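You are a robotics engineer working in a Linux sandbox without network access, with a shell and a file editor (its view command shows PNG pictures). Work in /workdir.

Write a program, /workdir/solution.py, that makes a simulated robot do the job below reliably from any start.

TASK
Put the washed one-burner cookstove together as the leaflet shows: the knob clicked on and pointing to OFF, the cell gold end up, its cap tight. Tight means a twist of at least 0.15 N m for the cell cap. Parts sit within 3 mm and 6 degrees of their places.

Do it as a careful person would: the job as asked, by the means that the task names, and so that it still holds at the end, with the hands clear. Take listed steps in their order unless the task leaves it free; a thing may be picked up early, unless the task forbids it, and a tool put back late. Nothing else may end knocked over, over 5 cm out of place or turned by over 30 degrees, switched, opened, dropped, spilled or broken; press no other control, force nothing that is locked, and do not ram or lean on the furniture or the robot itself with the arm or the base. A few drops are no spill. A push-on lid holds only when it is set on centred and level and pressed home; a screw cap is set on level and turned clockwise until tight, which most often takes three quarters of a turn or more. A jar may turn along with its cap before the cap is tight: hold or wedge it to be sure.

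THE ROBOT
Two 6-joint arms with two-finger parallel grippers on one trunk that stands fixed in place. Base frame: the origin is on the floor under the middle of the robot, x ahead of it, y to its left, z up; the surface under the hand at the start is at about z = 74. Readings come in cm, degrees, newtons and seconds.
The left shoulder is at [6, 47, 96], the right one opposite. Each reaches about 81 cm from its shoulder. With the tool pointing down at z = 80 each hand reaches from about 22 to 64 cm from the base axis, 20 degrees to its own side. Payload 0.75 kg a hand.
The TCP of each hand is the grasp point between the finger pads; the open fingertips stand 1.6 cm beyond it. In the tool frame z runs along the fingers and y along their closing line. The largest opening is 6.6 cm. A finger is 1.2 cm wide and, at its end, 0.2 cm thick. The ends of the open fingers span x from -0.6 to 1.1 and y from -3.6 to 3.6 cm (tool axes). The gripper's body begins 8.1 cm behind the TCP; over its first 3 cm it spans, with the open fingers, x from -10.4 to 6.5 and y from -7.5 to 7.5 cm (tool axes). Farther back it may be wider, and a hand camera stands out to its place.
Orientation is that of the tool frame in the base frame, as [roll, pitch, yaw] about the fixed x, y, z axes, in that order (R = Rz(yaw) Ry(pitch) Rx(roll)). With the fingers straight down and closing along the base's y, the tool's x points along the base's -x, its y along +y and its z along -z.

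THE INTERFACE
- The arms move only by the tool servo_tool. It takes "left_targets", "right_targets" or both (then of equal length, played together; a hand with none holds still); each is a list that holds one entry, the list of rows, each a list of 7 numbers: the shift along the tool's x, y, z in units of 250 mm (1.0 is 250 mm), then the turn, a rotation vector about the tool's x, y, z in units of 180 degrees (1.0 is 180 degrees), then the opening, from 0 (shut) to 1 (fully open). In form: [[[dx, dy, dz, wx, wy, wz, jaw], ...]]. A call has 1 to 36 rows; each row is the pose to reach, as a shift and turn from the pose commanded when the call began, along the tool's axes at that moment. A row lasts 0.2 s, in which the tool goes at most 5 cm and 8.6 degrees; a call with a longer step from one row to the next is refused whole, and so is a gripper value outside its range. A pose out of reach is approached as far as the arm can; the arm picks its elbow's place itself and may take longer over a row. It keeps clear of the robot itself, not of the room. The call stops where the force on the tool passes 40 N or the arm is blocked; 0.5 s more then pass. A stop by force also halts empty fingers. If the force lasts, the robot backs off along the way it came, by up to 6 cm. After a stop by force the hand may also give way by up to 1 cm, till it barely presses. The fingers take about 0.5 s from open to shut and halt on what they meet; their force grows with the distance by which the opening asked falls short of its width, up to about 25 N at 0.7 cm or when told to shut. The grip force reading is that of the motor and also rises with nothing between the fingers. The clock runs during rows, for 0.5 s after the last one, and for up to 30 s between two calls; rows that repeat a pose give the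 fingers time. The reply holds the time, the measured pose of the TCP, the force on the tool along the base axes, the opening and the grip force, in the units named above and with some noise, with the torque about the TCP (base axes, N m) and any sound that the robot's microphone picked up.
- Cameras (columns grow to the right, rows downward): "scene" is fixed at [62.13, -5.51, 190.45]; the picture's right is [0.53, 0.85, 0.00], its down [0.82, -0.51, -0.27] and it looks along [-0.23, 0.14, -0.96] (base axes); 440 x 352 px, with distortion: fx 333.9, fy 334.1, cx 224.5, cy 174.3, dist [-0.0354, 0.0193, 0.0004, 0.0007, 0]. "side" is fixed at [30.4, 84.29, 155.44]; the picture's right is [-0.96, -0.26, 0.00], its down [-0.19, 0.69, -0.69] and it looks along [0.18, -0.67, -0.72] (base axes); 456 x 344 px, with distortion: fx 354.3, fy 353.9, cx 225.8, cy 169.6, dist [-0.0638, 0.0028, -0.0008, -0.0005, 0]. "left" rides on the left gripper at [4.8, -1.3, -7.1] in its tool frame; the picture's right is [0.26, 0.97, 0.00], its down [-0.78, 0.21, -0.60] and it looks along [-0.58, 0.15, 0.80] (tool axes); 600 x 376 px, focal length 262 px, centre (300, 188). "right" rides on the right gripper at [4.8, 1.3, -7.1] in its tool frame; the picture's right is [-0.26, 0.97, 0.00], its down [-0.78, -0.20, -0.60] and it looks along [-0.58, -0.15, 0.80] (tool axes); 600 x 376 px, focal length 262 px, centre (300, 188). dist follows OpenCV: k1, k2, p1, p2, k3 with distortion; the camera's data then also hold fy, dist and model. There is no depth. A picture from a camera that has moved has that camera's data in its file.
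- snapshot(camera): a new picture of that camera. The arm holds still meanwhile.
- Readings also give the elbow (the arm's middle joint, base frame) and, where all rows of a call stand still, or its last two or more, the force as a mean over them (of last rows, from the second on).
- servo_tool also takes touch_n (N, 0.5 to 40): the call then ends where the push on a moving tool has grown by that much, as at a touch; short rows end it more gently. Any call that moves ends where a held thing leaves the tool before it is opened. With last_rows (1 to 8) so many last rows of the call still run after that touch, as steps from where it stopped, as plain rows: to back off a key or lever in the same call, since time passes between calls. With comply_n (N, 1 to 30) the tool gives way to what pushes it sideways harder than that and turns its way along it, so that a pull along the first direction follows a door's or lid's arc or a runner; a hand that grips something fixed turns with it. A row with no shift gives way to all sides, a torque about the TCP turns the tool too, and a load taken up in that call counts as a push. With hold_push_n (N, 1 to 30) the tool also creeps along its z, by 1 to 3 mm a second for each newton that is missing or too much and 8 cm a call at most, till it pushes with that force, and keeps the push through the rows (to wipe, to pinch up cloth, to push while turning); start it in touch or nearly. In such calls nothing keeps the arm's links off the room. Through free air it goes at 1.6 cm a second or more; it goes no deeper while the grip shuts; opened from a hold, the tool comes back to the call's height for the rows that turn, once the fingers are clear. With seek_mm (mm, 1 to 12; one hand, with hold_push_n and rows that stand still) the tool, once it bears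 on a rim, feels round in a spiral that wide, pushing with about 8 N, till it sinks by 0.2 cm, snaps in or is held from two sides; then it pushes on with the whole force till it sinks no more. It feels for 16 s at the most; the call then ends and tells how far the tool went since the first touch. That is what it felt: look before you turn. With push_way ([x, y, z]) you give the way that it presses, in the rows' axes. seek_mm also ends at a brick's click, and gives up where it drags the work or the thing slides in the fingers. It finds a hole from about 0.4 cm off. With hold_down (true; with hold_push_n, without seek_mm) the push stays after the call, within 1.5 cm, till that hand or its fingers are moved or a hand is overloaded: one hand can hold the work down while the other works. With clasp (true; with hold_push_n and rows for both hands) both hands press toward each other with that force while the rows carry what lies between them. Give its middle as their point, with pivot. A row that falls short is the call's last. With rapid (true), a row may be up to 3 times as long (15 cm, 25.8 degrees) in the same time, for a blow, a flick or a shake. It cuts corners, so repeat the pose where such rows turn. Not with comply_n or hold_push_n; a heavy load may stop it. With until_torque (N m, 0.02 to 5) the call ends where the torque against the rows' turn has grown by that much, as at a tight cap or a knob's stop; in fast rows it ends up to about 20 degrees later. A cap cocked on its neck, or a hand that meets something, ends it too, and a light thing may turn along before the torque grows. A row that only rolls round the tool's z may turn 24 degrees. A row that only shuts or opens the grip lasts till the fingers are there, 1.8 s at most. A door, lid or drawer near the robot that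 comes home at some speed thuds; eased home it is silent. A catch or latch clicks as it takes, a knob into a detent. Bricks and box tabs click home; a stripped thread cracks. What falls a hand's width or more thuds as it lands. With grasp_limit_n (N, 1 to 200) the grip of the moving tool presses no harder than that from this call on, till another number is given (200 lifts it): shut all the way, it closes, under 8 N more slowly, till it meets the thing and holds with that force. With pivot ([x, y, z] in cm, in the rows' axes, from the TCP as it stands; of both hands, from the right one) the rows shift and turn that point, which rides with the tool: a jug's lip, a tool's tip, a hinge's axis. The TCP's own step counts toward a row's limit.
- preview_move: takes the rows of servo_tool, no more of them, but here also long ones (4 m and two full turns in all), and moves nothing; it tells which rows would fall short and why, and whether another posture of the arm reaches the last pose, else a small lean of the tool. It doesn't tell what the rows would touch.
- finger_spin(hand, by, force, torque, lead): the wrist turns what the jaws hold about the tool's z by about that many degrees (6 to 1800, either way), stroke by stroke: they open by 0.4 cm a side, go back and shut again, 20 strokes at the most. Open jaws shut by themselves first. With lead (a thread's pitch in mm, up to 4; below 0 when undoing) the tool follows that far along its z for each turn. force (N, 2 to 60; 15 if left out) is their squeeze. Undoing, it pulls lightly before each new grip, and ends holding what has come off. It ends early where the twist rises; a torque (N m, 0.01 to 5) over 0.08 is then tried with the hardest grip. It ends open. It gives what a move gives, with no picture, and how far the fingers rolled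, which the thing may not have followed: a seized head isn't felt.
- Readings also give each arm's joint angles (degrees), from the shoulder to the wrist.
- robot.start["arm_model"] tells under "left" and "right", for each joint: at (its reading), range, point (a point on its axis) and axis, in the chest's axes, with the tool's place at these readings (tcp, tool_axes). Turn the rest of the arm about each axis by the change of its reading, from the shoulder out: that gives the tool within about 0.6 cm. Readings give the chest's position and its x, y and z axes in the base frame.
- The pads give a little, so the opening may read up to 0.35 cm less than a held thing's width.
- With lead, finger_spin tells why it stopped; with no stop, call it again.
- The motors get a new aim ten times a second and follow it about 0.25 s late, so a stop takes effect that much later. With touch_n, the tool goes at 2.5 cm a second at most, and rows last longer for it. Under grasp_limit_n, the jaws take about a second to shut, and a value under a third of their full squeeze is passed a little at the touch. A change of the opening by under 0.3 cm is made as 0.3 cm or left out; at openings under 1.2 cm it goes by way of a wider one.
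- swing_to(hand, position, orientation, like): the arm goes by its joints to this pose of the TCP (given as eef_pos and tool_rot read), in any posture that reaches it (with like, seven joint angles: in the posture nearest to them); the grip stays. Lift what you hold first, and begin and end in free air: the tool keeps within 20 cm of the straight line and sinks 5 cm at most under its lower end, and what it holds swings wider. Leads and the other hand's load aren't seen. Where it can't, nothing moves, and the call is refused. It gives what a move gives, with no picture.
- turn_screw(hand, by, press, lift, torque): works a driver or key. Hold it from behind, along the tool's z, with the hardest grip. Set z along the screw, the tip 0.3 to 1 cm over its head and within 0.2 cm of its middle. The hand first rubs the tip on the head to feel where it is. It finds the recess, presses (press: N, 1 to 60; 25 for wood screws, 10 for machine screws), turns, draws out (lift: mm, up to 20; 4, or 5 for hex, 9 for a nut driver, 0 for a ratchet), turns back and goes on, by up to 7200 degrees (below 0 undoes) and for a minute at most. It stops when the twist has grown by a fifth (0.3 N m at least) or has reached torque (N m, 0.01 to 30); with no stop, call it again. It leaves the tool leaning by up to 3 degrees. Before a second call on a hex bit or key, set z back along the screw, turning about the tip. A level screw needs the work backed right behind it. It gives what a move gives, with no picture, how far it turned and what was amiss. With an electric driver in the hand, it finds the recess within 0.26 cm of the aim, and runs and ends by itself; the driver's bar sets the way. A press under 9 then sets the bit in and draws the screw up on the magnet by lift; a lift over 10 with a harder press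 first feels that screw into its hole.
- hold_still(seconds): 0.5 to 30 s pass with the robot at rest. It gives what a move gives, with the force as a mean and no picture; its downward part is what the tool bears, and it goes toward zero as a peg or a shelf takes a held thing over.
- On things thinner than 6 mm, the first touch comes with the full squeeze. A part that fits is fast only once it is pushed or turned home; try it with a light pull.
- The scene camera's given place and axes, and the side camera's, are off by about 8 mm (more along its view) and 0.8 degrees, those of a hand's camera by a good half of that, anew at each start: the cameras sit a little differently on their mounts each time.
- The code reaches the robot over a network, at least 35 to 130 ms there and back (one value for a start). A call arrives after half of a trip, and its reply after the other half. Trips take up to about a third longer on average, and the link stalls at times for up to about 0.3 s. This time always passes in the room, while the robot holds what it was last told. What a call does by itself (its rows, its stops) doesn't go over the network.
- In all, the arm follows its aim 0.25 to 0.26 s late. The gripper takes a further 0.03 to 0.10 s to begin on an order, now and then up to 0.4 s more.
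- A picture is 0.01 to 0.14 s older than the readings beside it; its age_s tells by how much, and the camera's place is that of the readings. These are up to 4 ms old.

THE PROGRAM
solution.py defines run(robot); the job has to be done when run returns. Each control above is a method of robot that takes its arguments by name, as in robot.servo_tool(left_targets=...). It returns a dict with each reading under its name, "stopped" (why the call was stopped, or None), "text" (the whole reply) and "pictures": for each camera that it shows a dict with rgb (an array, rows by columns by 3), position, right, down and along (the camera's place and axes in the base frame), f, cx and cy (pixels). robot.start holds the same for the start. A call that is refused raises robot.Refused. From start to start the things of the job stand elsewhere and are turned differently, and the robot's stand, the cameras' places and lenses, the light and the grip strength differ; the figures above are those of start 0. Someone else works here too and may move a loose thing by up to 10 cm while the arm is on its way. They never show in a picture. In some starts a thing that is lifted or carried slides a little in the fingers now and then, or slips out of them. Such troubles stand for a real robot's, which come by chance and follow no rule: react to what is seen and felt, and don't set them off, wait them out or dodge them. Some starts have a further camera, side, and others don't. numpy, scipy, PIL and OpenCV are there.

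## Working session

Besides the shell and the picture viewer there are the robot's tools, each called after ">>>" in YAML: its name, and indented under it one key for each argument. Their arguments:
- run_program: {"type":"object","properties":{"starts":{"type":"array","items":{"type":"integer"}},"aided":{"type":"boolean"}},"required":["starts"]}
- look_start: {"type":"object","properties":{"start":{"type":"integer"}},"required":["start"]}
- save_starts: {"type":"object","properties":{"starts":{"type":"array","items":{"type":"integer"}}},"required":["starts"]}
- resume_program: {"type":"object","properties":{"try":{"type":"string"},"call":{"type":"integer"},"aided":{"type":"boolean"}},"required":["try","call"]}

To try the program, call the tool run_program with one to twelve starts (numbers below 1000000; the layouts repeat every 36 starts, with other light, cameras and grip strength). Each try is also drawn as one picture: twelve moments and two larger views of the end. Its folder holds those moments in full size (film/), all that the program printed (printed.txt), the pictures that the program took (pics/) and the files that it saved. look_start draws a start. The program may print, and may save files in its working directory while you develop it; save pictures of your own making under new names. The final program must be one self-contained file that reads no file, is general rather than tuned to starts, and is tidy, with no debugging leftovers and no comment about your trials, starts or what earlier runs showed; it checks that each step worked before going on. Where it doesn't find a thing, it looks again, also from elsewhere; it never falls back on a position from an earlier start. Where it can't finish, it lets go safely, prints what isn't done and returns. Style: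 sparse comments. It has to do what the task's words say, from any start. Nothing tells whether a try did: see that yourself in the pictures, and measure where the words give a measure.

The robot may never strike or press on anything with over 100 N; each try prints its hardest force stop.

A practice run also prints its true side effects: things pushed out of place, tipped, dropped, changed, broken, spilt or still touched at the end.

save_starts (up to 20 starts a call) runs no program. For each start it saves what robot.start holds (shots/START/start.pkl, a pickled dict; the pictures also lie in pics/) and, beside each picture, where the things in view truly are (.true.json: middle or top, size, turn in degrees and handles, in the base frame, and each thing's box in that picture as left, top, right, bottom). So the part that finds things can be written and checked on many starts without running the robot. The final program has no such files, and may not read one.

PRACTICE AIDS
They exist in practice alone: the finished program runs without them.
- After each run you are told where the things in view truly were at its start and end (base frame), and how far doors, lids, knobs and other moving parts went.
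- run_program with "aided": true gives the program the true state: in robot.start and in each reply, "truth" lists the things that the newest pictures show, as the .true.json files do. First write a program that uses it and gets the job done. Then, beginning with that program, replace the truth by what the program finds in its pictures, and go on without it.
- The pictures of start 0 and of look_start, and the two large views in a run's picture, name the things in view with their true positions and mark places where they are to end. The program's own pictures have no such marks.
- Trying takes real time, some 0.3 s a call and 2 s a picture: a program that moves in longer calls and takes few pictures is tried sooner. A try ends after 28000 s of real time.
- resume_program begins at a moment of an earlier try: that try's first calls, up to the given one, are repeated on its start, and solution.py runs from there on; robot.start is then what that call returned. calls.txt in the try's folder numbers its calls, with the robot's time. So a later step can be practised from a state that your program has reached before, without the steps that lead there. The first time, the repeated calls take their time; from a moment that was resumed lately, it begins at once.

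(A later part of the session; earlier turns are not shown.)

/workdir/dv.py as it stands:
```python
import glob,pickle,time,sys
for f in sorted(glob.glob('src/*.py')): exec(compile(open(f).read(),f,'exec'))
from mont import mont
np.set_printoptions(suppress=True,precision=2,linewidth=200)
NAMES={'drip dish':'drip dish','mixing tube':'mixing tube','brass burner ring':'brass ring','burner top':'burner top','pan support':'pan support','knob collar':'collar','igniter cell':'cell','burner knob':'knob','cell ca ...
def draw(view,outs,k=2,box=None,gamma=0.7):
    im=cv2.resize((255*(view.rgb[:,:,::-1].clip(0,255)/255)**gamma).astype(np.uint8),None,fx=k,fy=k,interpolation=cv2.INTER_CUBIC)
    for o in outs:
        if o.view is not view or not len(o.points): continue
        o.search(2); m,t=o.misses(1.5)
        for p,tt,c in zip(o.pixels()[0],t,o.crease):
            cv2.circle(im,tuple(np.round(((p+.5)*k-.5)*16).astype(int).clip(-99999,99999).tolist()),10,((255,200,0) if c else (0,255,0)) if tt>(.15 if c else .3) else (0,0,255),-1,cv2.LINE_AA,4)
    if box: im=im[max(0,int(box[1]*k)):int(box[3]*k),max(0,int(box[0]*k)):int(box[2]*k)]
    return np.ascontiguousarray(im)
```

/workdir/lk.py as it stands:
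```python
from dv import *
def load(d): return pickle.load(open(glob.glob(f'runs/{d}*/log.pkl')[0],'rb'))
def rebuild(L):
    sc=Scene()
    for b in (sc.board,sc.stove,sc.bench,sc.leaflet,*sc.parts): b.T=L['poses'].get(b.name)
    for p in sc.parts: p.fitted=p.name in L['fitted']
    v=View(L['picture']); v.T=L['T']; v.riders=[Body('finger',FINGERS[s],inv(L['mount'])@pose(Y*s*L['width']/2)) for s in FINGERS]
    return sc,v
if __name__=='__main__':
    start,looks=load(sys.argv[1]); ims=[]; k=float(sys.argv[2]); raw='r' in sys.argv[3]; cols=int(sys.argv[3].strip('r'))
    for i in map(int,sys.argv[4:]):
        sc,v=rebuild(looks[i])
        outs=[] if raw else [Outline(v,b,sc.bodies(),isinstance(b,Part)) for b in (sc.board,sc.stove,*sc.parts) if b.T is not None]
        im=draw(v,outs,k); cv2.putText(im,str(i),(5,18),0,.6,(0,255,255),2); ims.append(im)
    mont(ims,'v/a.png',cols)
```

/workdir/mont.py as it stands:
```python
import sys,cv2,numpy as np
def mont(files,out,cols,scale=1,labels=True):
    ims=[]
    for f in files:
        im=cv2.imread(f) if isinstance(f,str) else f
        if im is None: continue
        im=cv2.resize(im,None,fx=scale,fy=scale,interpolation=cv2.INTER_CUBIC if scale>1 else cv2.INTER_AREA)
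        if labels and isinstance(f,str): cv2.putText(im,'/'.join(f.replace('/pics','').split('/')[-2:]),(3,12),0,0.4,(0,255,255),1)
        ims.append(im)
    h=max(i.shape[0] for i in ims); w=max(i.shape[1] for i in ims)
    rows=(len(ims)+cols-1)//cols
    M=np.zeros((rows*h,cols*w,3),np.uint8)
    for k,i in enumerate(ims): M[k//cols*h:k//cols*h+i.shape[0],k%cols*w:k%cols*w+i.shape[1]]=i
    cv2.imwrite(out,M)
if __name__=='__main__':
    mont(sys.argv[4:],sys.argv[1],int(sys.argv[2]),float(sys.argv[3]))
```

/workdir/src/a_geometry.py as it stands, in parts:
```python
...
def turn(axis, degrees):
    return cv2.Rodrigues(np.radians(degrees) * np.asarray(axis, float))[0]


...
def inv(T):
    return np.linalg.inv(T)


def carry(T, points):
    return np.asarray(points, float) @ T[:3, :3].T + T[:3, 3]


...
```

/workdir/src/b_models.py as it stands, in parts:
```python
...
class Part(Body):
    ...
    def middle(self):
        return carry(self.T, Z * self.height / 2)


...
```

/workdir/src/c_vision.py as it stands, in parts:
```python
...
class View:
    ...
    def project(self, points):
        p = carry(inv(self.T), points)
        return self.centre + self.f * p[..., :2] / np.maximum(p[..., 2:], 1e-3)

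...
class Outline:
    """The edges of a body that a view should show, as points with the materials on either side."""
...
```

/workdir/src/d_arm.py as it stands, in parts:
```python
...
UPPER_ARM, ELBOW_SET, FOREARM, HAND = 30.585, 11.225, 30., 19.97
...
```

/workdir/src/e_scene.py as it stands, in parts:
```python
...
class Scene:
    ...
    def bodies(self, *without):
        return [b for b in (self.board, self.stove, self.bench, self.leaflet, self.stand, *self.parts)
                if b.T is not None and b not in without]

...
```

```bash
cd /workdir && cut -c1-250 runs/016_start1/log.txt | grep -v "> trim\|set_jaw\|  glide\|    shove"
```

```text
   3    8.3 travel right to [35.75 -5.55 95.73] tilt 10 miss [-0.02  0.02 -0.46 -0.51  0.29  0.3 ] lag [-0.02  0.    0.44] F [-3. -4.  1.] w 6.60
   5    9.6 look #0 right q [52. 40. 51. -0. 98. 13.] cam 0.74 [ 0.14 -0.12  0.12  0.71  0.11  0.02]
   6   12.1 travel right to [ 32.39 -19.88  95.73] tilt 10 miss [-0.04  0.03 -0.31 -0.43  0.21  0.05] lag [ 0.01 -0.1   1.28] F [8. 7. 1.] w 6.60
   8   13.3 look #1 right q [41. 11. 98.  4. 79. 40.] cam 0.67 [-0.09 -0.03  0.15  0.25  0.33 -0.03]
   9   16.8 travel right to [ 49.39 -27.87  95.73] tilt 10 miss [-0.1  -0.12 -0.95 -0.81  1.09 -0.07] lag [ 0.28 -0.02  0.68] F [-10.  -6.  -3.] w 6.60
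  11   18.0 look #2 right q [ 26.  30.  69. -10.  88. -43.] cam 0.69 [ 0.03  0.07 -0.06 -0.11 -0.11  0.  ]
  12   18.0 move collar right tilt 12 cost 1.0 rest False
  12   18.0 > take collar
  13   21.2   travel right to [ 42.2  -20.56  81.24] tilt 12 miss [-0.18 -0.16 -0.41 -0.37  0.69  0.15] lag [0.34 0.47 1.69] F [ 8.  5. -3.] w 6.60
  15   22.3   look #3 right q [ 35.  26. 108.  -4.  35.   6.] cam 0.70 [-0.03  0.06 -0.08 -0.23  0.19  0.01]
  15   22.3   settle 0.77 collar seat [  2.34 -26.61  -6.39] tilt [-0.  0.] | true [43.5, -22.0, 76.3] T0 y-90.0 err [-0.03 -0.07 -0.03]
  19   28.0   trim miss [-0.04 -0.04 -0.05] lag [0.8  0.65 1.88] F [-2. -3. -4.] w 6.29
  21   30.9   trim miss [-0.06 -0.02 -0.11] lag [0.47 0.4  0.57] F [-7. -5.  2.] w 6.29
  24   33.9   place_load 0.62 grip moved [-0.04 -0.01 -0.1   0.58  0.28 -0.11]
  24   33.9   look #4 right q [ 35.  29. 106.  -3.  34.   3.] cam 0.28 [0. 0. 0. 0. 0. 0.] collar seat [  2.27 -26.67  -4.83] tilt [-1.   0.4] | true [43.4, -22.1, 77.8] T1 y-90.0 err [ 0.01 -0.03  0.03]
  25   38.6 travel right to [40.06  6.29 86.02] tilt 12 miss [-0.1  -0.42 -0.92 -1.31  0.57 -0.57] lag [0.07 0.52 1.01] F [ -8. -12.  -0.] w 4.68 load [-0.12 -0.45  1.18]
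  27   39.8 place_load 0.67 grip moved [ 0.02  0.   -0.01 -0.51  0.49  0.11]
  27   39.8 look #5 right q [56. 58. 37. -1. 74. -4.] cam 0.82 [ 0.06  0.07 -0.01  0.4   0.06 -0.11] collar seat [-0.06 -0.33  1.19] tilt [-0.9  1.2] | true [41.1, 4.2, 84.0] T1 y-63.0 err [-0.01  0.01 -0.15]
  28   41.4 glide miss [-0.1  -0.16 -0.75 -0.75  0.54 -0.58] lag [0.23 0.55 3.13] F [13. 20.  0.] w 4.68 load [-0.14 -0.19  0.5 ]
  29   41.4 place_load 0.68 grip moved [ 0.    0.01 -0.02 -0.09  0.17 -0.  ]
  29   41.4 look #6 right q [57. 58. 38. -2. 72. -4.] cam 0.74 [ 0.03 -0.    0.01  0.02  0.02  0.04] collar seat [-0.12 -0.18  0.52] tilt [-0.8  0.7] | true [41.1, 4.3, 83.3] T0 y-63.0 err [-0.07  0.05 -0.12]
  31   44.4 trim miss [ 0.01 -0.01 -0.16] lag [0.07 0.34 1.05] F [-11. -17.  -0.] w 4.68 load [-0.01 -0.01  0.89]
  32   45.9 shove [-0.01  0.01 -0.45] lag [0.04 0.24 0.64] F [3. 2. 3.] w 4.68 load [0.01 0.1  0.85]
  33   47.2 shove [-0.   -0.   -0.45] lag [0.06 0.29 0.68] F [1. 0. 3.] w 4.68 load [-0.01  0.05  0.36]
  34   48.4 shove [-0.   -0.   -0.35] lag [0.07 0.3  0.64] F [5. 6. 7.] w 4.68 load [-0.01  0.03  0.05]
  35   49.6 shove [-0.   -0.   -0.35] lag [0.07 0.3  0.3 ] F [2. 2. 8.] w 4.68 load [-0.02  0.03  0.04]
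  36   51.1 shove [0.   0.   0.75] lag [0.09 0.34 1.04] F [ -9. -13.   1.] w 4.68 load [-0.04 -0.02  0.05]
  37   51.1 place_load 0.79 grip moved [-0.14 -0.06  0.19  0.05 -0.86  0.07]
  37   51.1 look #7 right q [57. 60. 36. -2. 73. -3.] cam 0.77 [ 0.    0.02  0.    0.09 -0.05 -0.05] collar seat [ 0.09  0.13 -0.1 ] tilt [-0.4  0.4] | true [41.2, 4.5, 82.8] T0 y-63.0 err [ 0.04  0.16 -0.24]
  39   54.9 glide miss [-0.33 -0.33 -1.27 -1.59  0.9   0.06] lag [0.49 0.33 3.46] F [ 6. 10. -3.] w 6.29
  40   54.9 look #8 right q [57. 57. 37. -2. 76. -3.] cam 0.78 [ 0.09 -0.01  0.    0.16  0.04 -0.08]
  40   54.9 DONE 0.79 collar seat [ 0.11  0.15 -0.35] tilt [-0.5  0.1] | true [41.2, 4.5, 82.6] T0 y-63.0 err [ 0.07  0.19 -0.29]
  40   54.9 move knob right tilt 20 cost 2.1 rest False
  40   54.9 > take knob
  41   59.8   travel right to [ 46.5  -29.45  81.19] tilt 20 miss [ 0.14 -0.07  0.14 -0.45 -0.41 -0.23] lag [0.03 0.03 0.11] F [3. 0. 3.] w 3.29
  43   61.0   look #9 right q [17. 39. 82.  9. 74. 33.] cam 0.80 [-0.12  0.03 -0.08 -0.03  0.34  0.17]
  43   61.0   settle 0.88 knob seat [35.19  4.14 -7.97] tilt [0. 0.] yaw 69.4 | true [45.3, -30.6, 76.6] T0 y-21.0 err [-0.05 -0.07  0.05]
  45   64.1   trim miss [-0.04 -0.05 -0.05] lag [0.06 0.1  0.37] F [4. 1. 1.] w 2.70
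  46   65.9   trim miss [ 0.03 -0.1   0.06] lag [0.03 0.16 0.11] F [3. 0. 2.] w 2.70
  49   69.2   place_load 0.87 grip moved [-0.07 -0.   -0.05 -0.21 -0.61 -0.14]
  49   69.2   look #10 right q [18. 38. 86. 10. 71. 33.] cam 0.79 [-0.03  0.   -0.02 -0.02  0.09  0.02] knob seat [35.14  4.54 -5.23] tilt [1.4 0.1] yaw 69.7 | true [45.7, -30.6, 79.3] T1 y-21.0 err [-0.09 -0.02  0.09]
  50   74.8 travel right to [40.11  5.55 88.62] tilt 20 miss [ 0.01 -0.03 -0.18 -0.26 -0.05  0.08] lag [-0.04  0.18  0.48] F [4. 4. 3.] w 1.24 load [0.05 0.01 2.52]
  52   75.9 place_load 0.83 grip moved [-0.02 -0.    0.01  0.   -0.33 -0.31]
  52   75.9 look #11 right q [ 52.  50.  48.  11.  67. 139.] cam 0.81 [ 0.04  0.06  0.05  0.1   0.16 -0.09] knob seat [-0.01  0.08  2.5 ] tilt [-0.  -0.5] yaw 0.2 | true [41.3, 4.5, 87.2] T1 y-90.0 err [-0.1   0.03 -0.08]
  53   77.8 glide miss [-0.09 -0.04 -0.24 -0.31  0.1   0.23] lag [0.34 0.3  3.12] F [12. 14. -2.] w 1.24 load [ 0.04 -0.06  1.6 ]
  54   77.8 place_load 0.86 grip moved [-0.   -0.    0.02 -0.    0.16  0.1 ]
  54   77.8 look #12 right q [ 52.  50.  50.  11.  65. 138.] cam 0.78 [ 0.   -0.01 -0.02 -0.02  0.06 -0.01] knob seat [ 0.02 -0.06  1.57] tilt [-0.2 -0.2] yaw 0.0 | true [41.2, 4.5, 86.3] T1 y-90.0 err [-0.14 -0.02 -0.11]
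  56   80.3 trim miss [ 0.01 -0.   -0.15] lag [0.36 0.38 3.25] F [ 6.  9. -2.] w 1.24 load [-0.03  0.06  1.5 ]
  57   81.7 shove [-0.01  0.   -0.45] lag [0.31 0.34 2.95] F [10. 14. -0.] w 1.24 load [-0.08  0.12  1.35]
  58   83.1 shove [-0.   -0.   -0.45] lag [0.37 0.37 2.8 ] F [10. 13.  2.] w 1.24 load [-0.05  0.07  1.05]
  59   84.4 shove [-0.   -0.   -0.45] lag [0.37 0.37 2.35] F [8. 9. 5.] w 1.24 load [-0.06  0.07  1.05]
  60   86.2 shove [0.  0.  0.9] lag [0.49 0.48 3.18] F [-4. -4. -5.] w 1.24 load [ 0.07 -0.07  1.12]
  61   86.2 place_load 0.85 grip moved [-0.    0.   -0.   -0.04 -0.02  0.02]
  61   86.2 look #13 right q [ 52.  49.  52.  12.  63. 138.] cam 0.76 [ 0.04  0.01  0.02  0.1   0.02 -0.05] knob seat [ 0.04 -0.04  1.14] tilt [0.1 0.5] yaw -0.0 | true [41.2, 4.5, 85.8] T1 y-90.0 err [-0.12 -0.08 -0.04]
  62   87.8 shove [-0.  -0.  -0.4] lag [0.43 0.4  2.75] F [ 4.  4. -1.] w 1.24 load [-0.04  0.02  1.17]
  62   87.8 chest axes: [[1.0, 0.0, 0.0], [0.0, 1.0, 0.0], [0.0, 0.0, 1.0]]
  63   89.2 shove [-0.  -0.  -0.4] lag [0.33 0.33 2.32] F [10. 11.  4.] w 1.24 load [-0.12  0.14  1.2 ]
  63   89.2 chest axes: [[1.0, 0.0, 0.0001], [0.0, 1.0, 0.0001], [-0.0001, -0.0001, 1.0]]
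  64   89.2 place_load 0.82 grip moved [ 0.01 -0.   -0.02  0.13  0.01  0.09]
  64   89.2 look #14 right q [ 52.  49.  52.  12.  62. 138.] cam 0.77 [-0.03 -0.02 -0.02 -0.07 -0.08  0.08] knob seat [-0.12  0.12  1.2 ] tilt [0.4 0.9] yaw -0.2 | true [41.3, 4.6, 85.9] T2 y-90.0 err [-0.07 -0.04 -0.08]
  65   90.8 shove [-0.  -0.  -0.4] lag [0.32 0.33 1.93] F [6. 8. 6.] w 1.24 load [-0.13  0.13  1.19]
  65   90.8 chest axes: [[1.0, 0.0, 0.0002], [0.0, 1.0, 0.0001], [-0.0002, -0.0001, 1.0]]
  66   92.1 shove [-0.  -0.  -0.4] lag [0.31 0.32 1.54] F [4. 5. 9.] w 1.24 load [-0.14  0.15  1.18]
  66   92.1 chest axes: [[1.0, 0.0, 0.0002], [0.0, 1.0, 0.0002], [-0.0002, -0.0002, 1.0]]
  67   92.1 place_load 0.83 grip moved [-0.02 -0.02  0.01  0.35 -0.48  0.07]
  67   92.1 look #15 right q [ 52.  49.  52.  12.  62. 137.] cam 0.78 [-0.02 -0.01  0.    0.    0.01  0.02] knob seat [-0.13  0.11  1.17] tilt [0.2 0.6] yaw -0.1 | true [41.3, 4.6, 85.9] T1 y-90.0 err [-0.09 -0.03 -0.11]
  68   93.8 shove [-0.  -0.  -0.4] lag [0.32 0.33 1.14] F [ 4.  4. 11.] w 1.24 load [-0.14  0.12  1.17]
  68   93.8 chest axes: [[1.0, 0.0, 0.0003], [0.0, 1.0, 0.0002], [-0.0003, -0.0002, 1.0]]
  69   95.1 shove [-0.  -0.  -0.4] lag [0.29 0.3  0.77] F [ 2.  2. 11.] w 1.24 load [-0.18  0.15  1.15]
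  69   95.1 chest axes: [[1.0, 0.0, 0.0003], [0.0, 1.0, 0.0002], [-0.0003, -0.0002, 1.0]]
  70   95.1 place_load 0.86 grip moved [-0.03 -0.02 -0.03  0.68 -1.21  0.36]
  70   95.1 look #16 right q [ 52.  49.  53.  12.  60. 137.] cam 0.80 [-0.01 -0.01  0.01 -0.   -0.03  0.  ] knob seat [-0.13  0.12  1.17] tilt [-0.2 -0. ] yaw -0.2 | true [41.4, 4.6, 85.9] T1 y-91.0 err [-0.15 -0.02 -0.11]
  71   96.7 shove [-0.  -0.  -0.4] lag [0.26 0.24 0.41] F [ 3.  2. 13.] w 1.24 load [-0.21  0.17  1.13]
  71   96.7 chest axes: [[1.0, 0.0, 0.0003], [0.0, 1.0, 0.0003], [-0.0003, -0.0003, 1.0]]
  72   97.9 shove [0.   0.   0.39] lag [0.26 0.24 0.8 ] F [-3. -6.  9.] w 1.24 load [-0.21  0.17  1.13]
  73   97.9 place_load 0.84 grip moved [-0.05 -0.01 -0.05  0.49 -2.1   0.52]
  73   97.9 look #17 right q [ 52.  48.  54.  12.  60. 137.] cam 0.82 [-0.02 -0.01  0.01 -0.    0.03 -0.01] knob seat [-0.13  0.14  1.16] tilt [-0.7 -1.7] yaw -0.7 | true [41.4, 4.7, 85.8] T2 y-91.0 err [-0.12 -0.08 -0.02]
  75  101.7 glide miss [-0.05  0.04 -0.23 -0.16 -0.01  0.  ] lag [0.24 0.06 3.04] F [10. 13. -0.] w 2.64
  76  101.7 look #18 right q [ 52.  44.  56.  12.  62. 137.] cam 0.87 [ 0.05 -0.03  0.    0.03 -0.01 -0.01]
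  76  101.7 DONE 0.74 knob seat [0.11 0.02 0.36] tilt [-1.1 -2.3] yaw -1.3 | true [41.2, 4.5, 84.7] T0 y-91.0 err [-0.04 -0.09  0.28]
  76  101.7 move cell right tilt 0 cost 0.0 rest False
  76  101.7 > take cell
  77  107.3   travel right to [ 52.06 -19.05  83.88] tilt 0 miss [ 0.06  0.06 -0.07 -0.01 -0.17 -0.2 ] lag [ 0.11 -0.08  0.26] F [3. 2. 3.] w 4.65
  79  108.5   look #19 right q [30. 44. 65. -3. 70.  5.] cam 0.74 [ 0.02 -0.08 -0.1  -0.13 -0.03  0.14]
  79  108.5   settle 0.72 cell seat [ 11.42 -11.65  -3.94] tilt [ 0. -0.] | true [52.5, -21.1, 77.7] T0 y84.0 err [ 0.04 -0.08  0.06]
  80  110.3   trim miss [-0.01  0.1  -0.03] lag [ 0.15 -0.09  0.24] F [2. 2. 3.] w 4.06
  83  114.4   trim miss [-0.07 -0.01  0.01] lag [0.68 0.24 2.64] F [13.  8. -2.] w 4.06
  86  117.9   place_load 0.77 grip moved [-0.02 -0.02 -0.06  0.1  -0.53  0.01]
  86  117.9   look #20 right q [30. 44. 66. -3. 69.  5.] cam 0.68 [ 0.01 -0.05 -0.05 -0.06  0.01 -0.01] cell seat [ 11.37 -11.77  -0.89] tilt [ 0.1 -0.4] | true [52.5, -21.2, 80.7] T0 y85.0 err [-0.03 -0.1   0.11]
  87  121.3 travel right to [40.42 -7.58 89.83] tilt 1 miss [-0.07  0.07  0.19  0.41 -0.14  0.01] lag [0.12 0.26 1.3 ] F [6. 6. 2.] w 2.48 load [-0.06  0.11  5.69]
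  89  122.4 place_load 0.79 grip moved [ 0.01  0.01  0.01 -0.12  0.18 -0.  ]
  89  122.4 look #21 right q [48. 36. 67. -2. 76.  3.] cam 0.87 [-0.01 -0.   -0.    0.05 -0.12  0.02] cell seat [-0.11  0.11  5.65] tilt [ 0.4 -0.1] | true [41.1, -9.4, 87.4] T0 y104.0 err [-0.07 -0.02 -0.05]
  90  124.5 glide miss [-0.05 -0.01  0.03  0.34  0.02 -0.14] lag [0.26 0.04 0.33] F [0. 0. 2.] w 2.48 load [-0.08  0.01  4.68]
  91  124.5 place_load 0.80 grip moved [ 0.01 -0.   -0.    0.02  0.05 -0.  ]
  91  124.5 look #22 right q [48. 37. 68. -2. 75.  3.] cam 0.86 [-0.02  0.03 -0.05  0.01 -0.02  0.08] cell seat [-0.1   0.04  4.64] tilt [0.3 0. ] | true [41.1, -9.5, 86.3] T0 y104.0 err [-0.05  0.01  0.04]
  92  125.7   shove [ 0.06 -0.05 -0.17] lag [0.25 0.   0.28] F [1. 3. 3.] w 2.48 load [-0.02  0.04  4.52]
  92  125.7 trim miss [0.01 0.05 0.07] lag [0.25 0.   0.28] F [1. 3. 3.] w 2.48 load [-0.02  0.04  4.52]
  93  127.1 shove [-0.   -0.03 -0.45] lag [0.21 0.01 0.26] F [2. 3. 3.] w 2.48 load [ 0.02 -0.    4.1 ]
  94  128.5 shove [-0.03 -0.   -0.45] lag [ 0.17 -0.02  0.34] F [1. 2. 2.] w 2.48 load [0.03 0.02 3.58]
  95  130.6 shove [-0.04 -0.02 -1.2 ] lag [0.2  0.03 0.24] F [1. 3. 4.] w 2.48 load [-0.03 -0.05  2.49]
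  96  132.9 shove [-0.    0.02 -1.2 ] lag [0.18 0.03 0.34] F [-0.  1.  2.] w 2.48 load [-0.01 -0.04  1.2 ]
  97  134.7 shove [-0.01  0.02 -0.9 ] lag [ 0.11  0.03 -0.02] F [ 2.  4. 13.] w 2.48 load [ 0.06 -0.02  0.67]
  98  135.8 shove [-0.    0.   -0.37] lag [ 0.09  0.03 -0.39] F [ 2.  4. 16.] w 2.48 load [ 0.1  -0.01  0.67]
  99  137.4 shove [0.   0.   0.75] lag [0.11 0.03 0.35] F [-4. -2.  7.] w 2.48 load [ 0.08 -0.01  0.68]
 100  137.4 place_load 0.88 grip moved [ 0.11  0.   -0.06  0.08  0.87 -0.03]
 100  137.4 look #23 right q [48. 39. 72. -3. 68.  4.] cam 0.81 [ 0.01  0.03 -0.01  0.09  0.12 -0.02] cell seat [-0.01 -0.05  0.73] tilt [-0.1  0.3] | true [41.3, -9.5, 82.4] T0 y104.0 err [-0.14 -0.06  0.03]
 102  141.3 glide miss [ 0.11 -0.05  0.14  0.05 -0.38  0.32] lag [0.46 0.45 2.88] F [-2. -1. -5.] w 4.09
 103  141.3 look #24 right q [48. 37. 69. -3. 74.  3.] cam 0.81 [ 0.02 -0.04 -0.01 -0.08 -0.07  0.01]
 103  141.3 DONE 0.84 cell seat [-0.14 -0.07  0.4 ] tilt [-0.2  1.3] | true [41.3, -9.5, 81.9] T0 y101.0 err [-0.22 -0.08  0.2 ]
 103  141.3 move cap right tilt 0 cost 0.0 rest False
 103  141.3 > take cap
 104  145.0   travel right to [ 43.29 -35.12  80.98] tilt 0 miss [ 0.25 -0.    0.29 -0.02 -0.34  0.09] lag [0.07 0.   0.02] F [2. 1. 3.] w 6.08
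 106  146.2   look #25 right q [ 16.  23. 110.  -3.  46.  -0.] cam 0.84 [-0.08  0.06 -0.07  0.04  0.18  0.13]
 106  146.2   settle 0.65 cap seat [  2.26 -27.51  -6.94] tilt [0. 0.] | true [43.5, -37.0, 76.4] T0 y15.0 err [-0.07 -0.03  0.04]
 108  149.3   trim miss [ 0.01 -0.01 -0.05] lag [0.06 0.04 0.18] F [3. 1. 3.] w 5.49
 109  151.1   trim miss [ 0.   -0.    0.05] lag [0.73 0.25 0.41] F [-7. -2.  3.] w 5.49
 112  154.2   place_load 0.67 grip moved [-0.2   0.   -0.15  1.07 -6.19  0.36]
 112  154.2   look #26 right q [ 16.  24. 110.  -3.  44.  -0.] cam 0.85 [-0.06  0.02 -0.05  0.02  0.14 -0.02] cap seat [  2.64 -27.33  -4.2 ] tilt [ 0.8 -6.6] | true [43.9, -36.8, 79.0] T1 y16.0 err [-0.23 -0.07  0.17]
 113  158.6 travel right to [40.7  -7.41 86.83] tilt 6 miss [ 0.18 -0.07 -0.12 -0.02 -0.16 -0.41] lag [0.12 0.44 0.69] F [-10. -11.  -1.] w 4.00 load [ 0.19 -0.07  2.38]
 115  159.7 place_load 0.72 grip moved [ 0.01 -0.01 -0.02  0.67 -0.97  0.11]
 115  159.7 look #27 right q [47. 44. 60. -1. 81.  2.] cam 0.89 [ 0.04 -0.02  0.02  0.07 -0.1  -0.03] cap seat [ 0.26 -0.08  2.42] tilt [ 0.2 -1.4] | true [41.6, -9.5, 85.7] T6 y45.0 err [-0.21 -0.1   0.09]
 116  161.6 glide miss [-0.   -0.09 -0.24 -0.37 -0.1  -0.11] lag [0.33 0.27 0.74] F [ -9. -10.   1.] w 4.00 load [ 0.01 -0.12  1.42]
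 117  161.6 place_load 0.68 grip moved [-0.   -0.   -0.02  0.43 -0.9   0.06]
 117  161.6 look #28 right q [47. 45. 59. -1. 82.  1.] cam 0.91 [ 0.01  0.01 -0.02  0.06  0.08  0.01] cap seat [ 0.03 -0.11  1.41] tilt [ 0. -1.] | true [41.4, -9.5, 84.7] T7 y45.0 err [-0.24 -0.12  0.09]
 119  164.2 trim miss [ 0.02 -0.02 -0.04] lag [0.29 0.36 0.74] F [-10. -10.  -0.] w 4.00 load [ 0.03 -0.03  1.41]
 120  165.6 shove [-0.01  0.01 -0.45] lag [0.27 0.33 0.57] F [-6. -5.  1.] w 4.00 load [0.05 0.01 1.13]
 121  167.0 shove [-0.02 -0.01 -0.45] lag [0.21 0.23 0.25] F [0. 2. 9.] w 4.00 load [0.09 0.1  1.  ]
 122  168.3 shove [-0.   -0.   -0.45] lag [ 0.22  0.24 -0.08] F [ 3.  3. 17.] w 4.00 load [0.08 0.09 0.88]
 123  170.1 shove [0.   0.   0.82] lag [0.24 0.24 0.74] F [-10.  -9.   2.] w 4.00 load [0.06 0.09 0.89]
 124  170.1 place_load 0.64 grip moved [ 0.08 -0.06  0.11  1.14  0.33  0.01]
 124  170.1 look #29 right q [47. 46. 59. -0. 81.  1.] cam 0.91 [-0.01 -0.02 -0.    0.04  0.1   0.01] cap seat [-0.01 -0.04  0.78] tilt [-0.4 -1.2] | true [41.2, -9.5, 84.2] T0 y40.0 err [-0.07 -0.03 -0.04]
 125  171.8 shove [-0.  -0.  -0.4] lag [0.23 0.24 0.34] F [1. 1. 7.] w 4.00 load [ 0.   -0.04  0.79]
 126  173.2 14.7 [-0.12 -0.39 -0.12  0.29 -0.61  0.13] [ 0.03 -0.11  0.05] lag [0.25 0.24 0.4 ] F [-4. -3.  9.] w 4.00 load [ 0.01 -0.03  0.76]
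 127  174.6 28.2 [-0.19 -0.6   0.21  0.51 -0.95  0.43] [-0.37  0.3   0.14] lag [0.25 0.25 0.43] F [ 3.  2. 13.] w 4.00 load [ 0.03 -0.04  0.75]
 128  176.0 42.1 [-0.09 -0.67  0.25  0.23 -1.04  0.4 ] [-0.33  0.32  0.11] lag [0.27 0.25 0.48] F [ 4.  2. 12.] w 4.00 load [ 0.01 -0.02  0.72]
 129  176.0 place_load 0.64 grip moved [ 0.02  0.01 -0.09 -0.01 -1.66  0.05]
 129  176.0 look #30 right q [45. 43. 65.  4. 75. 42.] cam 0.86 [-0.03  0.   -0.02 -0.24 -0.06 -0.02] cap seat [-0.02 -0.01  0.78] tilt [-1.7 -2.1] | true [41.2, -9.5, 84.1] T0 y-4.0 err [-0.11  0.01  0.06]
 130  177.6 56.1 [-0.07 -0.69  0.26  0.22 -1.11  0.44] [-0.33  0.39  0.12] lag [0.28 0.27 0.5 ] F [ 2.  1. 13.] w 4.00 load [-0.   -0.03  0.78]
 131  179.0 70.2 [-0.   -0.68  0.27 -0.   -1.21  0.68] [-0.36  0.39  0.18] lag [0.31 0.27 0.49] F [ 3.  1. 12.] w 4.00 load [-0.02 -0.02  0.79]
 132  180.3 85.1 [ 0.01 -0.77  0.34 -0.08 -1.18  0.65] [-0.33  0.41  0.14] lag [0.29 0.24 0.54] F [ 1.  1. 13.] w 4.00 load [0.02 0.   0.72]
 133  180.3 place_load 0.76 grip moved [ 0.02  0.03 -0.11 -0.59 -2.53 -0.  ]
 133  180.3 look #31 right q [44. 38. 75.  6. 65. 85.] cam 0.91 [-0.02  0.04  0.08 -0.01  0.05 -0.01] cap seat [0.01 0.08 0.91] tilt [-3.7 -2.3] | true [41.2, -9.5, 84.1] T0 y-50.0 err [-0.09  0.13  0.18]
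 134  182.0 100.8 [ 0.03 -0.58  0.06 -0.24 -0.88  0.29] [-0.19  0.52  0.09] lag [0.31 0.23 0.51] F [ 0.  0. 13.] w 4.00 load [0.03 0.06 0.88]
 135  183.3 116.9 [ 0.   -0.58  0.1  -0.31 -0.97  0.25] [-0.1   0.56  0.05] lag [0.34 0.2  0.5 ] F [ 1.  1. 13.] w 4.00 load [0.01 0.04 0.83]
 136  184.7 133.7 [ 0.02 -0.67  0.24 -0.44 -0.96  0.2 ] [-0.04  0.58  0.07] lag [0.31 0.16 0.52] F [-0.  0. 12.] w 4.00 load [0.06 0.05 0.76]
 137  184.7 place_load 0.74 grip moved [-0.01  0.02 -0.06 -0.39 -0.16  0.02]
 137  184.7 look #32 right q [ 46.  34.  82.   2.  57. 134.] cam 0.85 [-0.03  0.02  0.02  0.04  0.04  0.03] cap seat [0.05 0.04 0.84] tilt [-4.3  0.6] | true [41.2, -9.4, 84.1] T0 y-96.0 err [0.01 0.01 0.12]
 138  186.3 150.7 [ 0.   -0.57  0.12 -0.61 -0.76  0.45] [-0.03  0.57  0.02] lag [0.33 0.11 0.49] F [-1. -0. 13.] w 4.00 load [0.04 0.04 0.81]
 140  189.8 glide miss [ 0.03 -0.   -0.17 -0.04  0.08 -0.11] lag [0.54 0.4  2.73] F [-1. -1. -5.] w 5.49
 141  189.8 look #33 right q [ 47.  30.  83.  -1.  58. 151.] cam 0.90 [ 0.02 -0.    0.   -0.07 -0.02 -0.04]
 141  189.8 DONE 0.79 cap seat [ 0.05 -0.04  0.86] tilt [-4.4  0.5] | true [41.2, -9.4, 84.0] T0 y-111.0 err [-0.01 -0.07  0.24]
```

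```bash
cd /workdir && cat > lz.py <<'E'
from lk import *
start,looks=load(sys.argv[1]); ims=[]; raw='r' in sys.argv[2]; cols=int(sys.argv[2].strip('r'))
for a in sys.argv[3:]:
    i,name=a.split(':'); sc,v=rebuild(looks[int(i)]); p=[p for p in sc.parts if name in p.name][0]
    c=v.project(p.middle()); r=v.f*(max(p.radius,p.height/2)*1.35+.3)/carry(inv(v.T),p.middle())[2]
    outs=[] if raw else [Outline(v,b,sc.bodies(),isinstance(b,Part)) for b in (sc.board,sc.stove,*sc.parts) if b.T is not None]
    im=draw(v,outs,round(250/r),np.r_[c-r,c+r],.6); cv2.putText(im,a,(5,18),0,.6,(0,255,255),2); ims.append(im)
mont(ims,'v/a.png',cols)
E
python3 lz.py 016 3 4:collar 7:collar 8:collar 12:knob 13:knob 18:knob 25:cap 26:cap 33:cap
```

```text
Traceback (most recent call last):
  File "/workdir/lz.py", line 7, in <module>
    im=draw(v,outs,round(250/r),np.r_[c-r,c+r],.6); cv2.putText(im,a,(5,18),0,.6,(0,255,255),2); ims.append(im)
  File "/workdir/dv.py", line 13, in draw
    if box: im=im[max(0,int(box[1]*k)):int(box[3]*k),max(0,int(box[0]*k)):int(box[2]*k)]
       ^^^
ValueError: The truth value of an array with more than one element is ambiguous. Use a.any() or a.all()
```

View /workdir/v/a.png

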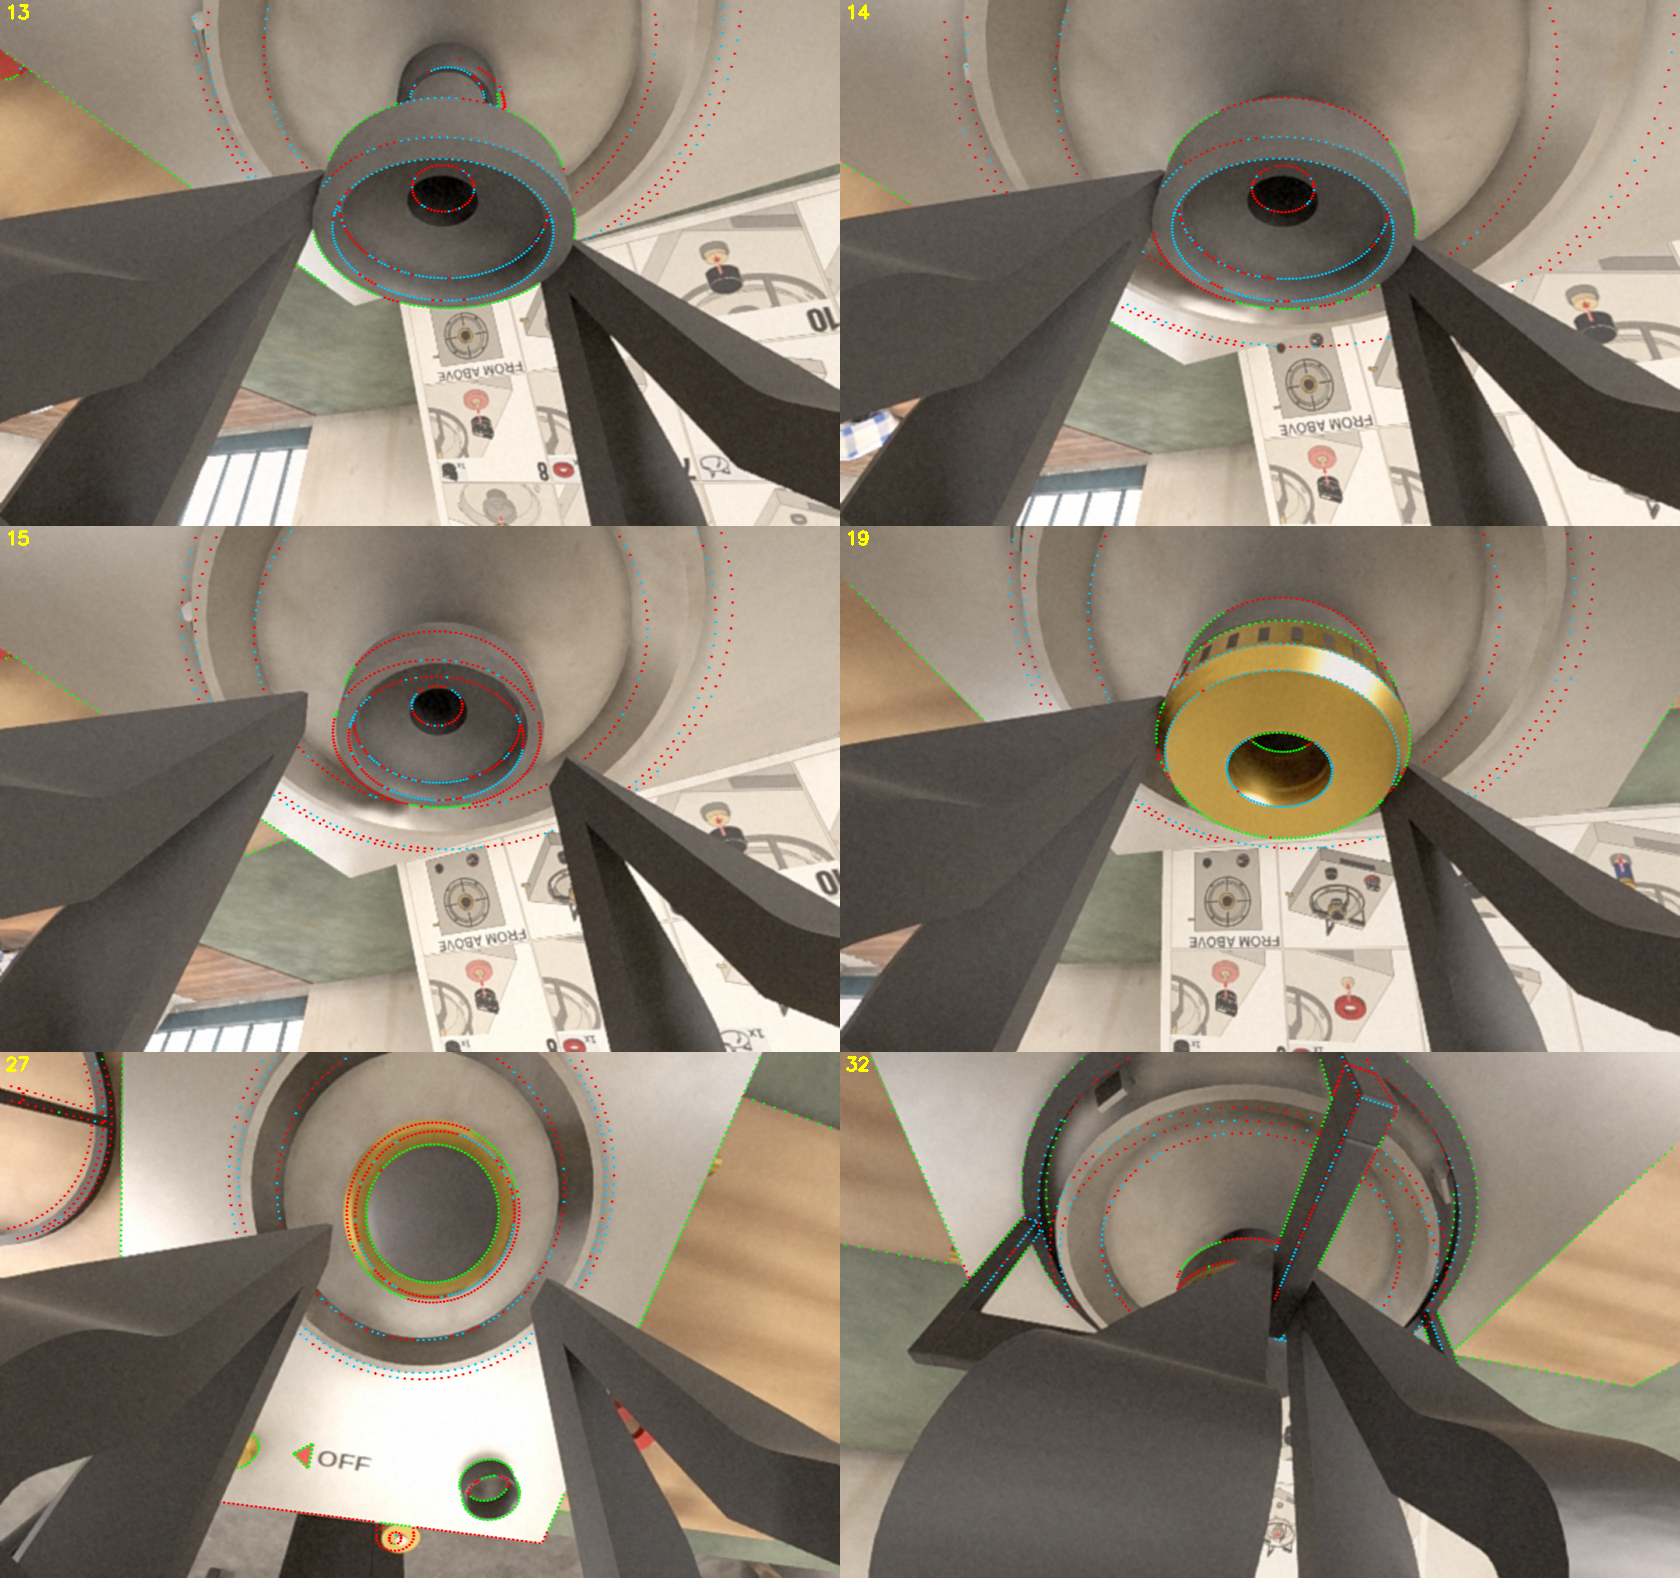

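```bash
cd /workdir && sed -i 's/np.r_\[c-r,c+r\]/list(np.r_[c-r,c+r])/' lz.py && python3 lz.py 016 3 4:collar 7:collar 8:collar 12:knob 13:knob 18:knob 25:cap 26:cap 33:cap && echo ok
```

```text
ok
```

View /workdir/v/a.png

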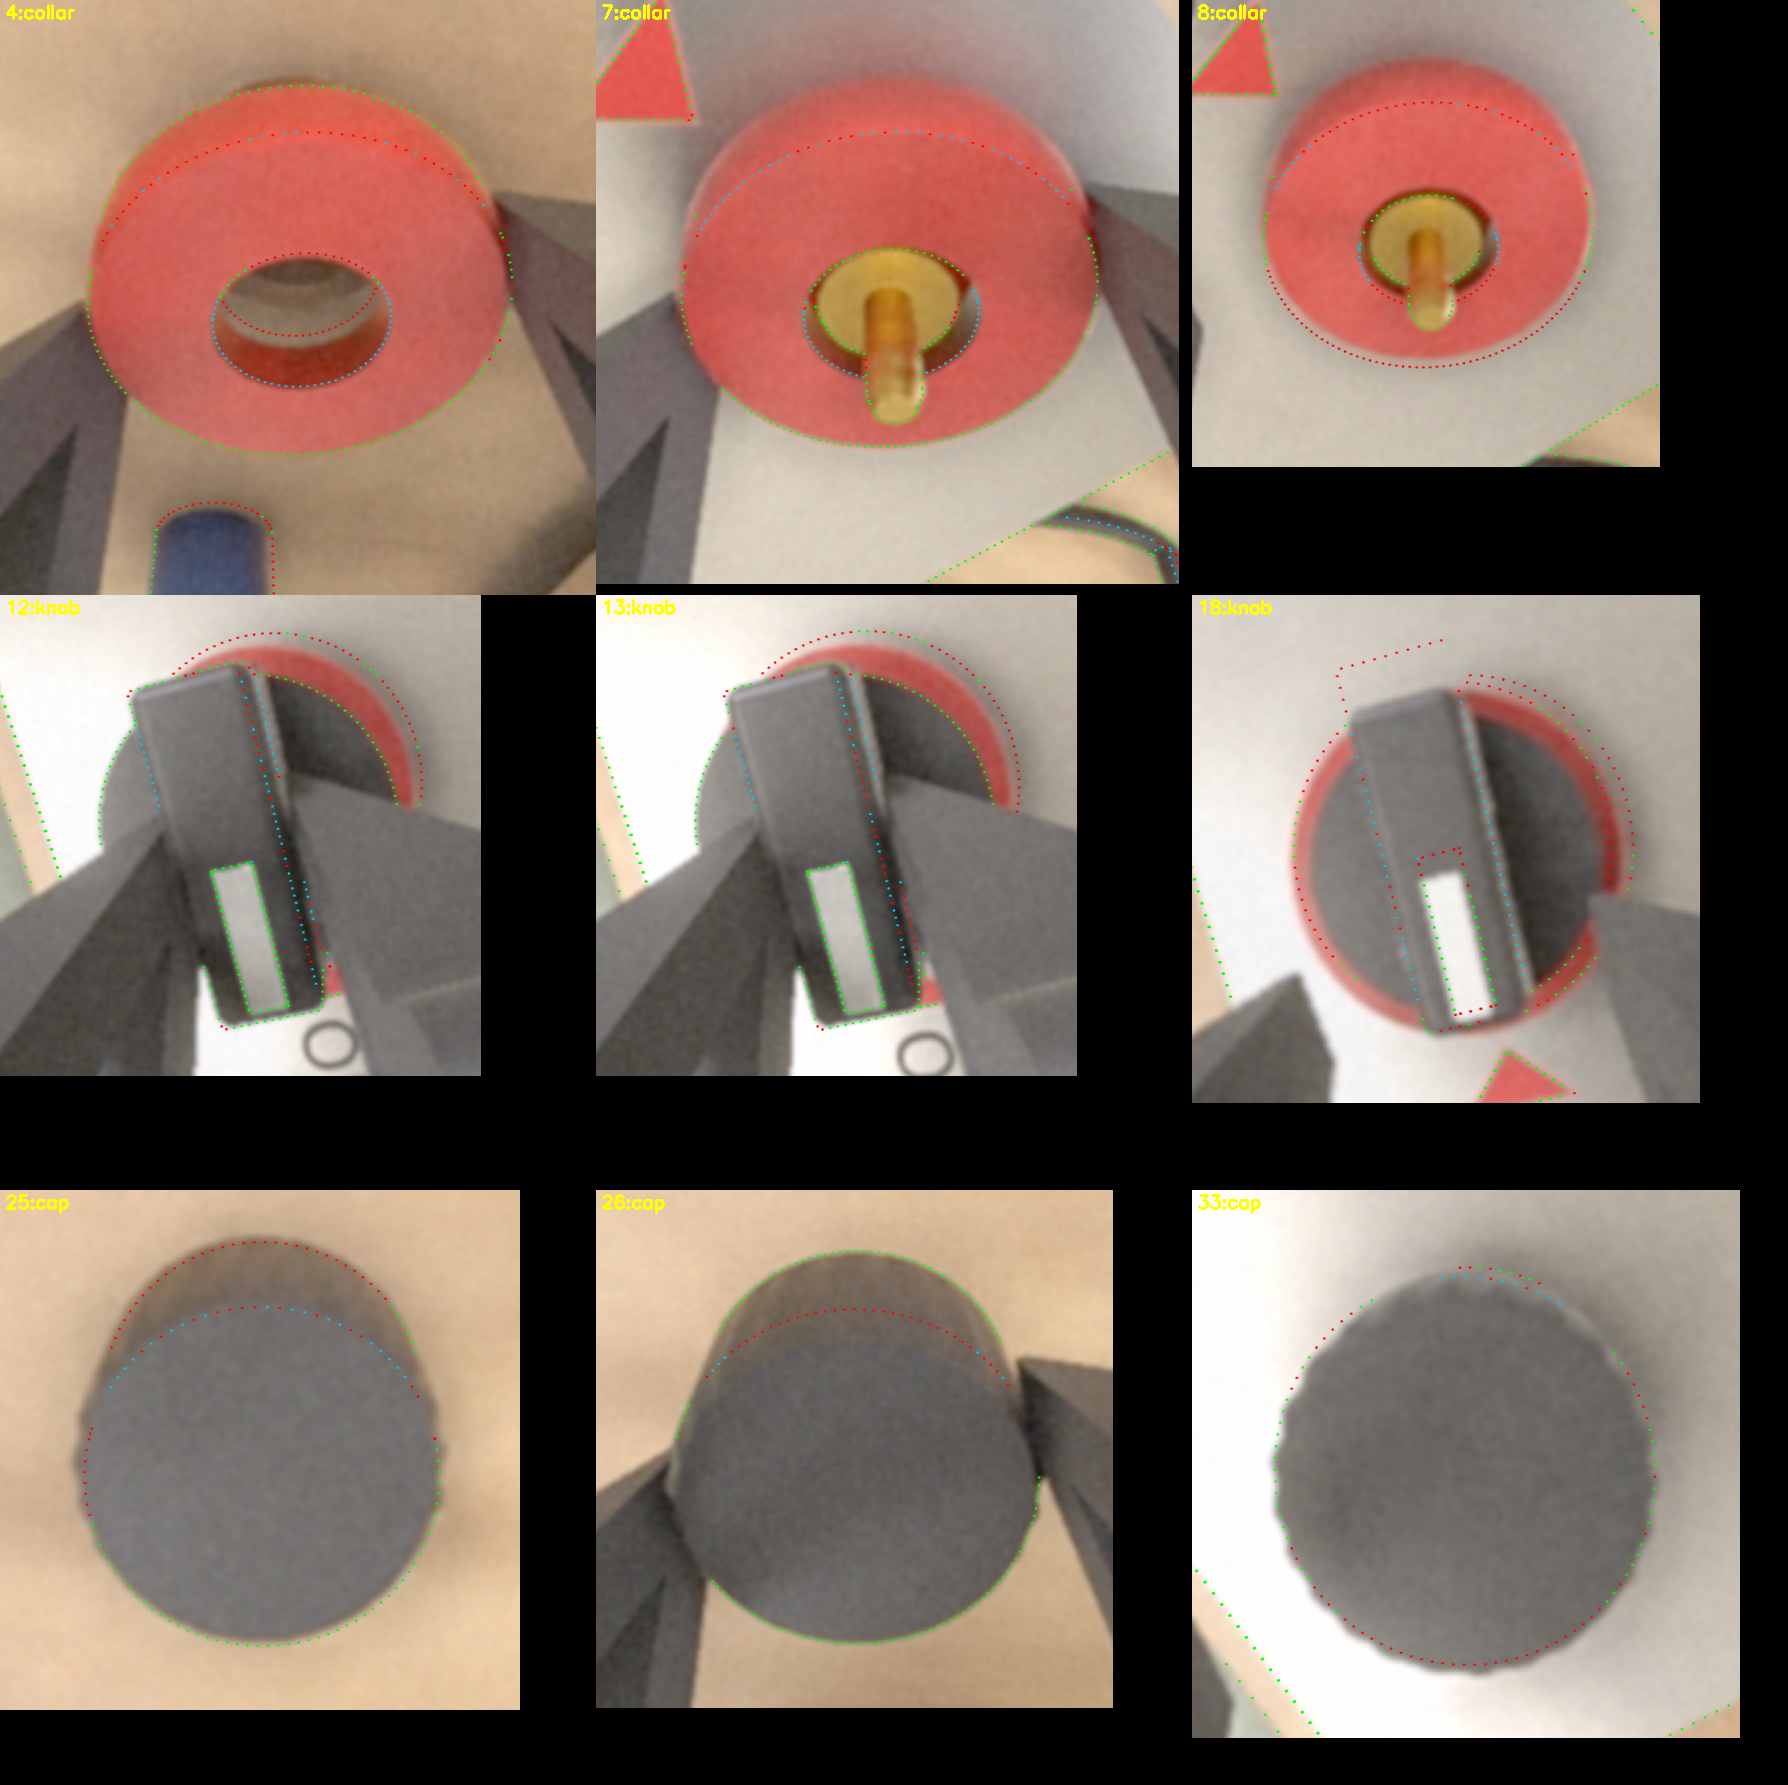

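```bash
cd /workdir && cat > fr.py <<'E'
from dv import *
import matplotlib; matplotlib.use('Agg'); import matplotlib.pyplot as plt
def levers(q):
    base=np.eye(3); fore=turn(Y,q[1]+q[2]); R4=fore@turn(Z,q[3]); R=R4@turn(Y,q[4])@turn(Z,q[5])
    u=np.sin(np.radians(q[1]+ELBOW_SET)); f=fore[0,2]; h=R[0,2]
    tq=np.cross(R[:,2],-Z)
    return np.array([0,u+.45*f+.08*h,f+.18*h,tq@fore[:,2],tq@R4[:,1],np.cross(-R[:,0],-Z)@R[:,2]])
if __name__=='__main__':
  fig,ax=plt.subplots(2,3,figsize=(16,9))
  for d,mk in zip(sys.argv[1:],'ox+^sv<>'):
    for s in pickle.load(open(glob.glob(f'runs/{d}*/sends.pkl')[0],'rb')):
        if 'follow' not in s['by']: continue
        o=s['orders']; dq=s['q']-s['q0']; last=o[-1]-o[max(0,len(o)-5)]; lead=o[-1]-s['q']; L=levers(s['q'])
        for j in range(6):
            if abs(dq[j])>.3 and dq[j]*last[j]>0 and abs(last[j])>.1:
                ax.flat[j].plot(L[j] if j else s['q'][j],lead[j],mk,color=('r' if dq[j]>0 else 'b') if 'glide' in s['by'] else ('orange' if dq[j]>0 else 'c'),ms=7 if s['arm']=='left' else 4)
  for a in ax.flat: a.grid()
  plt.tight_layout(); plt.savefig('v/a.png',dpi=80)
E
python3 fr.py 016
```

```text
Traceback (most recent call last):
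  File "/workdir/fr.py", line 2, in <module>
    import matplotlib; matplotlib.use('Agg'); import matplotlib.pyplot as plt
    ^^^^^^^^^^^^^^^^^
ModuleNotFoundError: No module named 'matplotlib'
```

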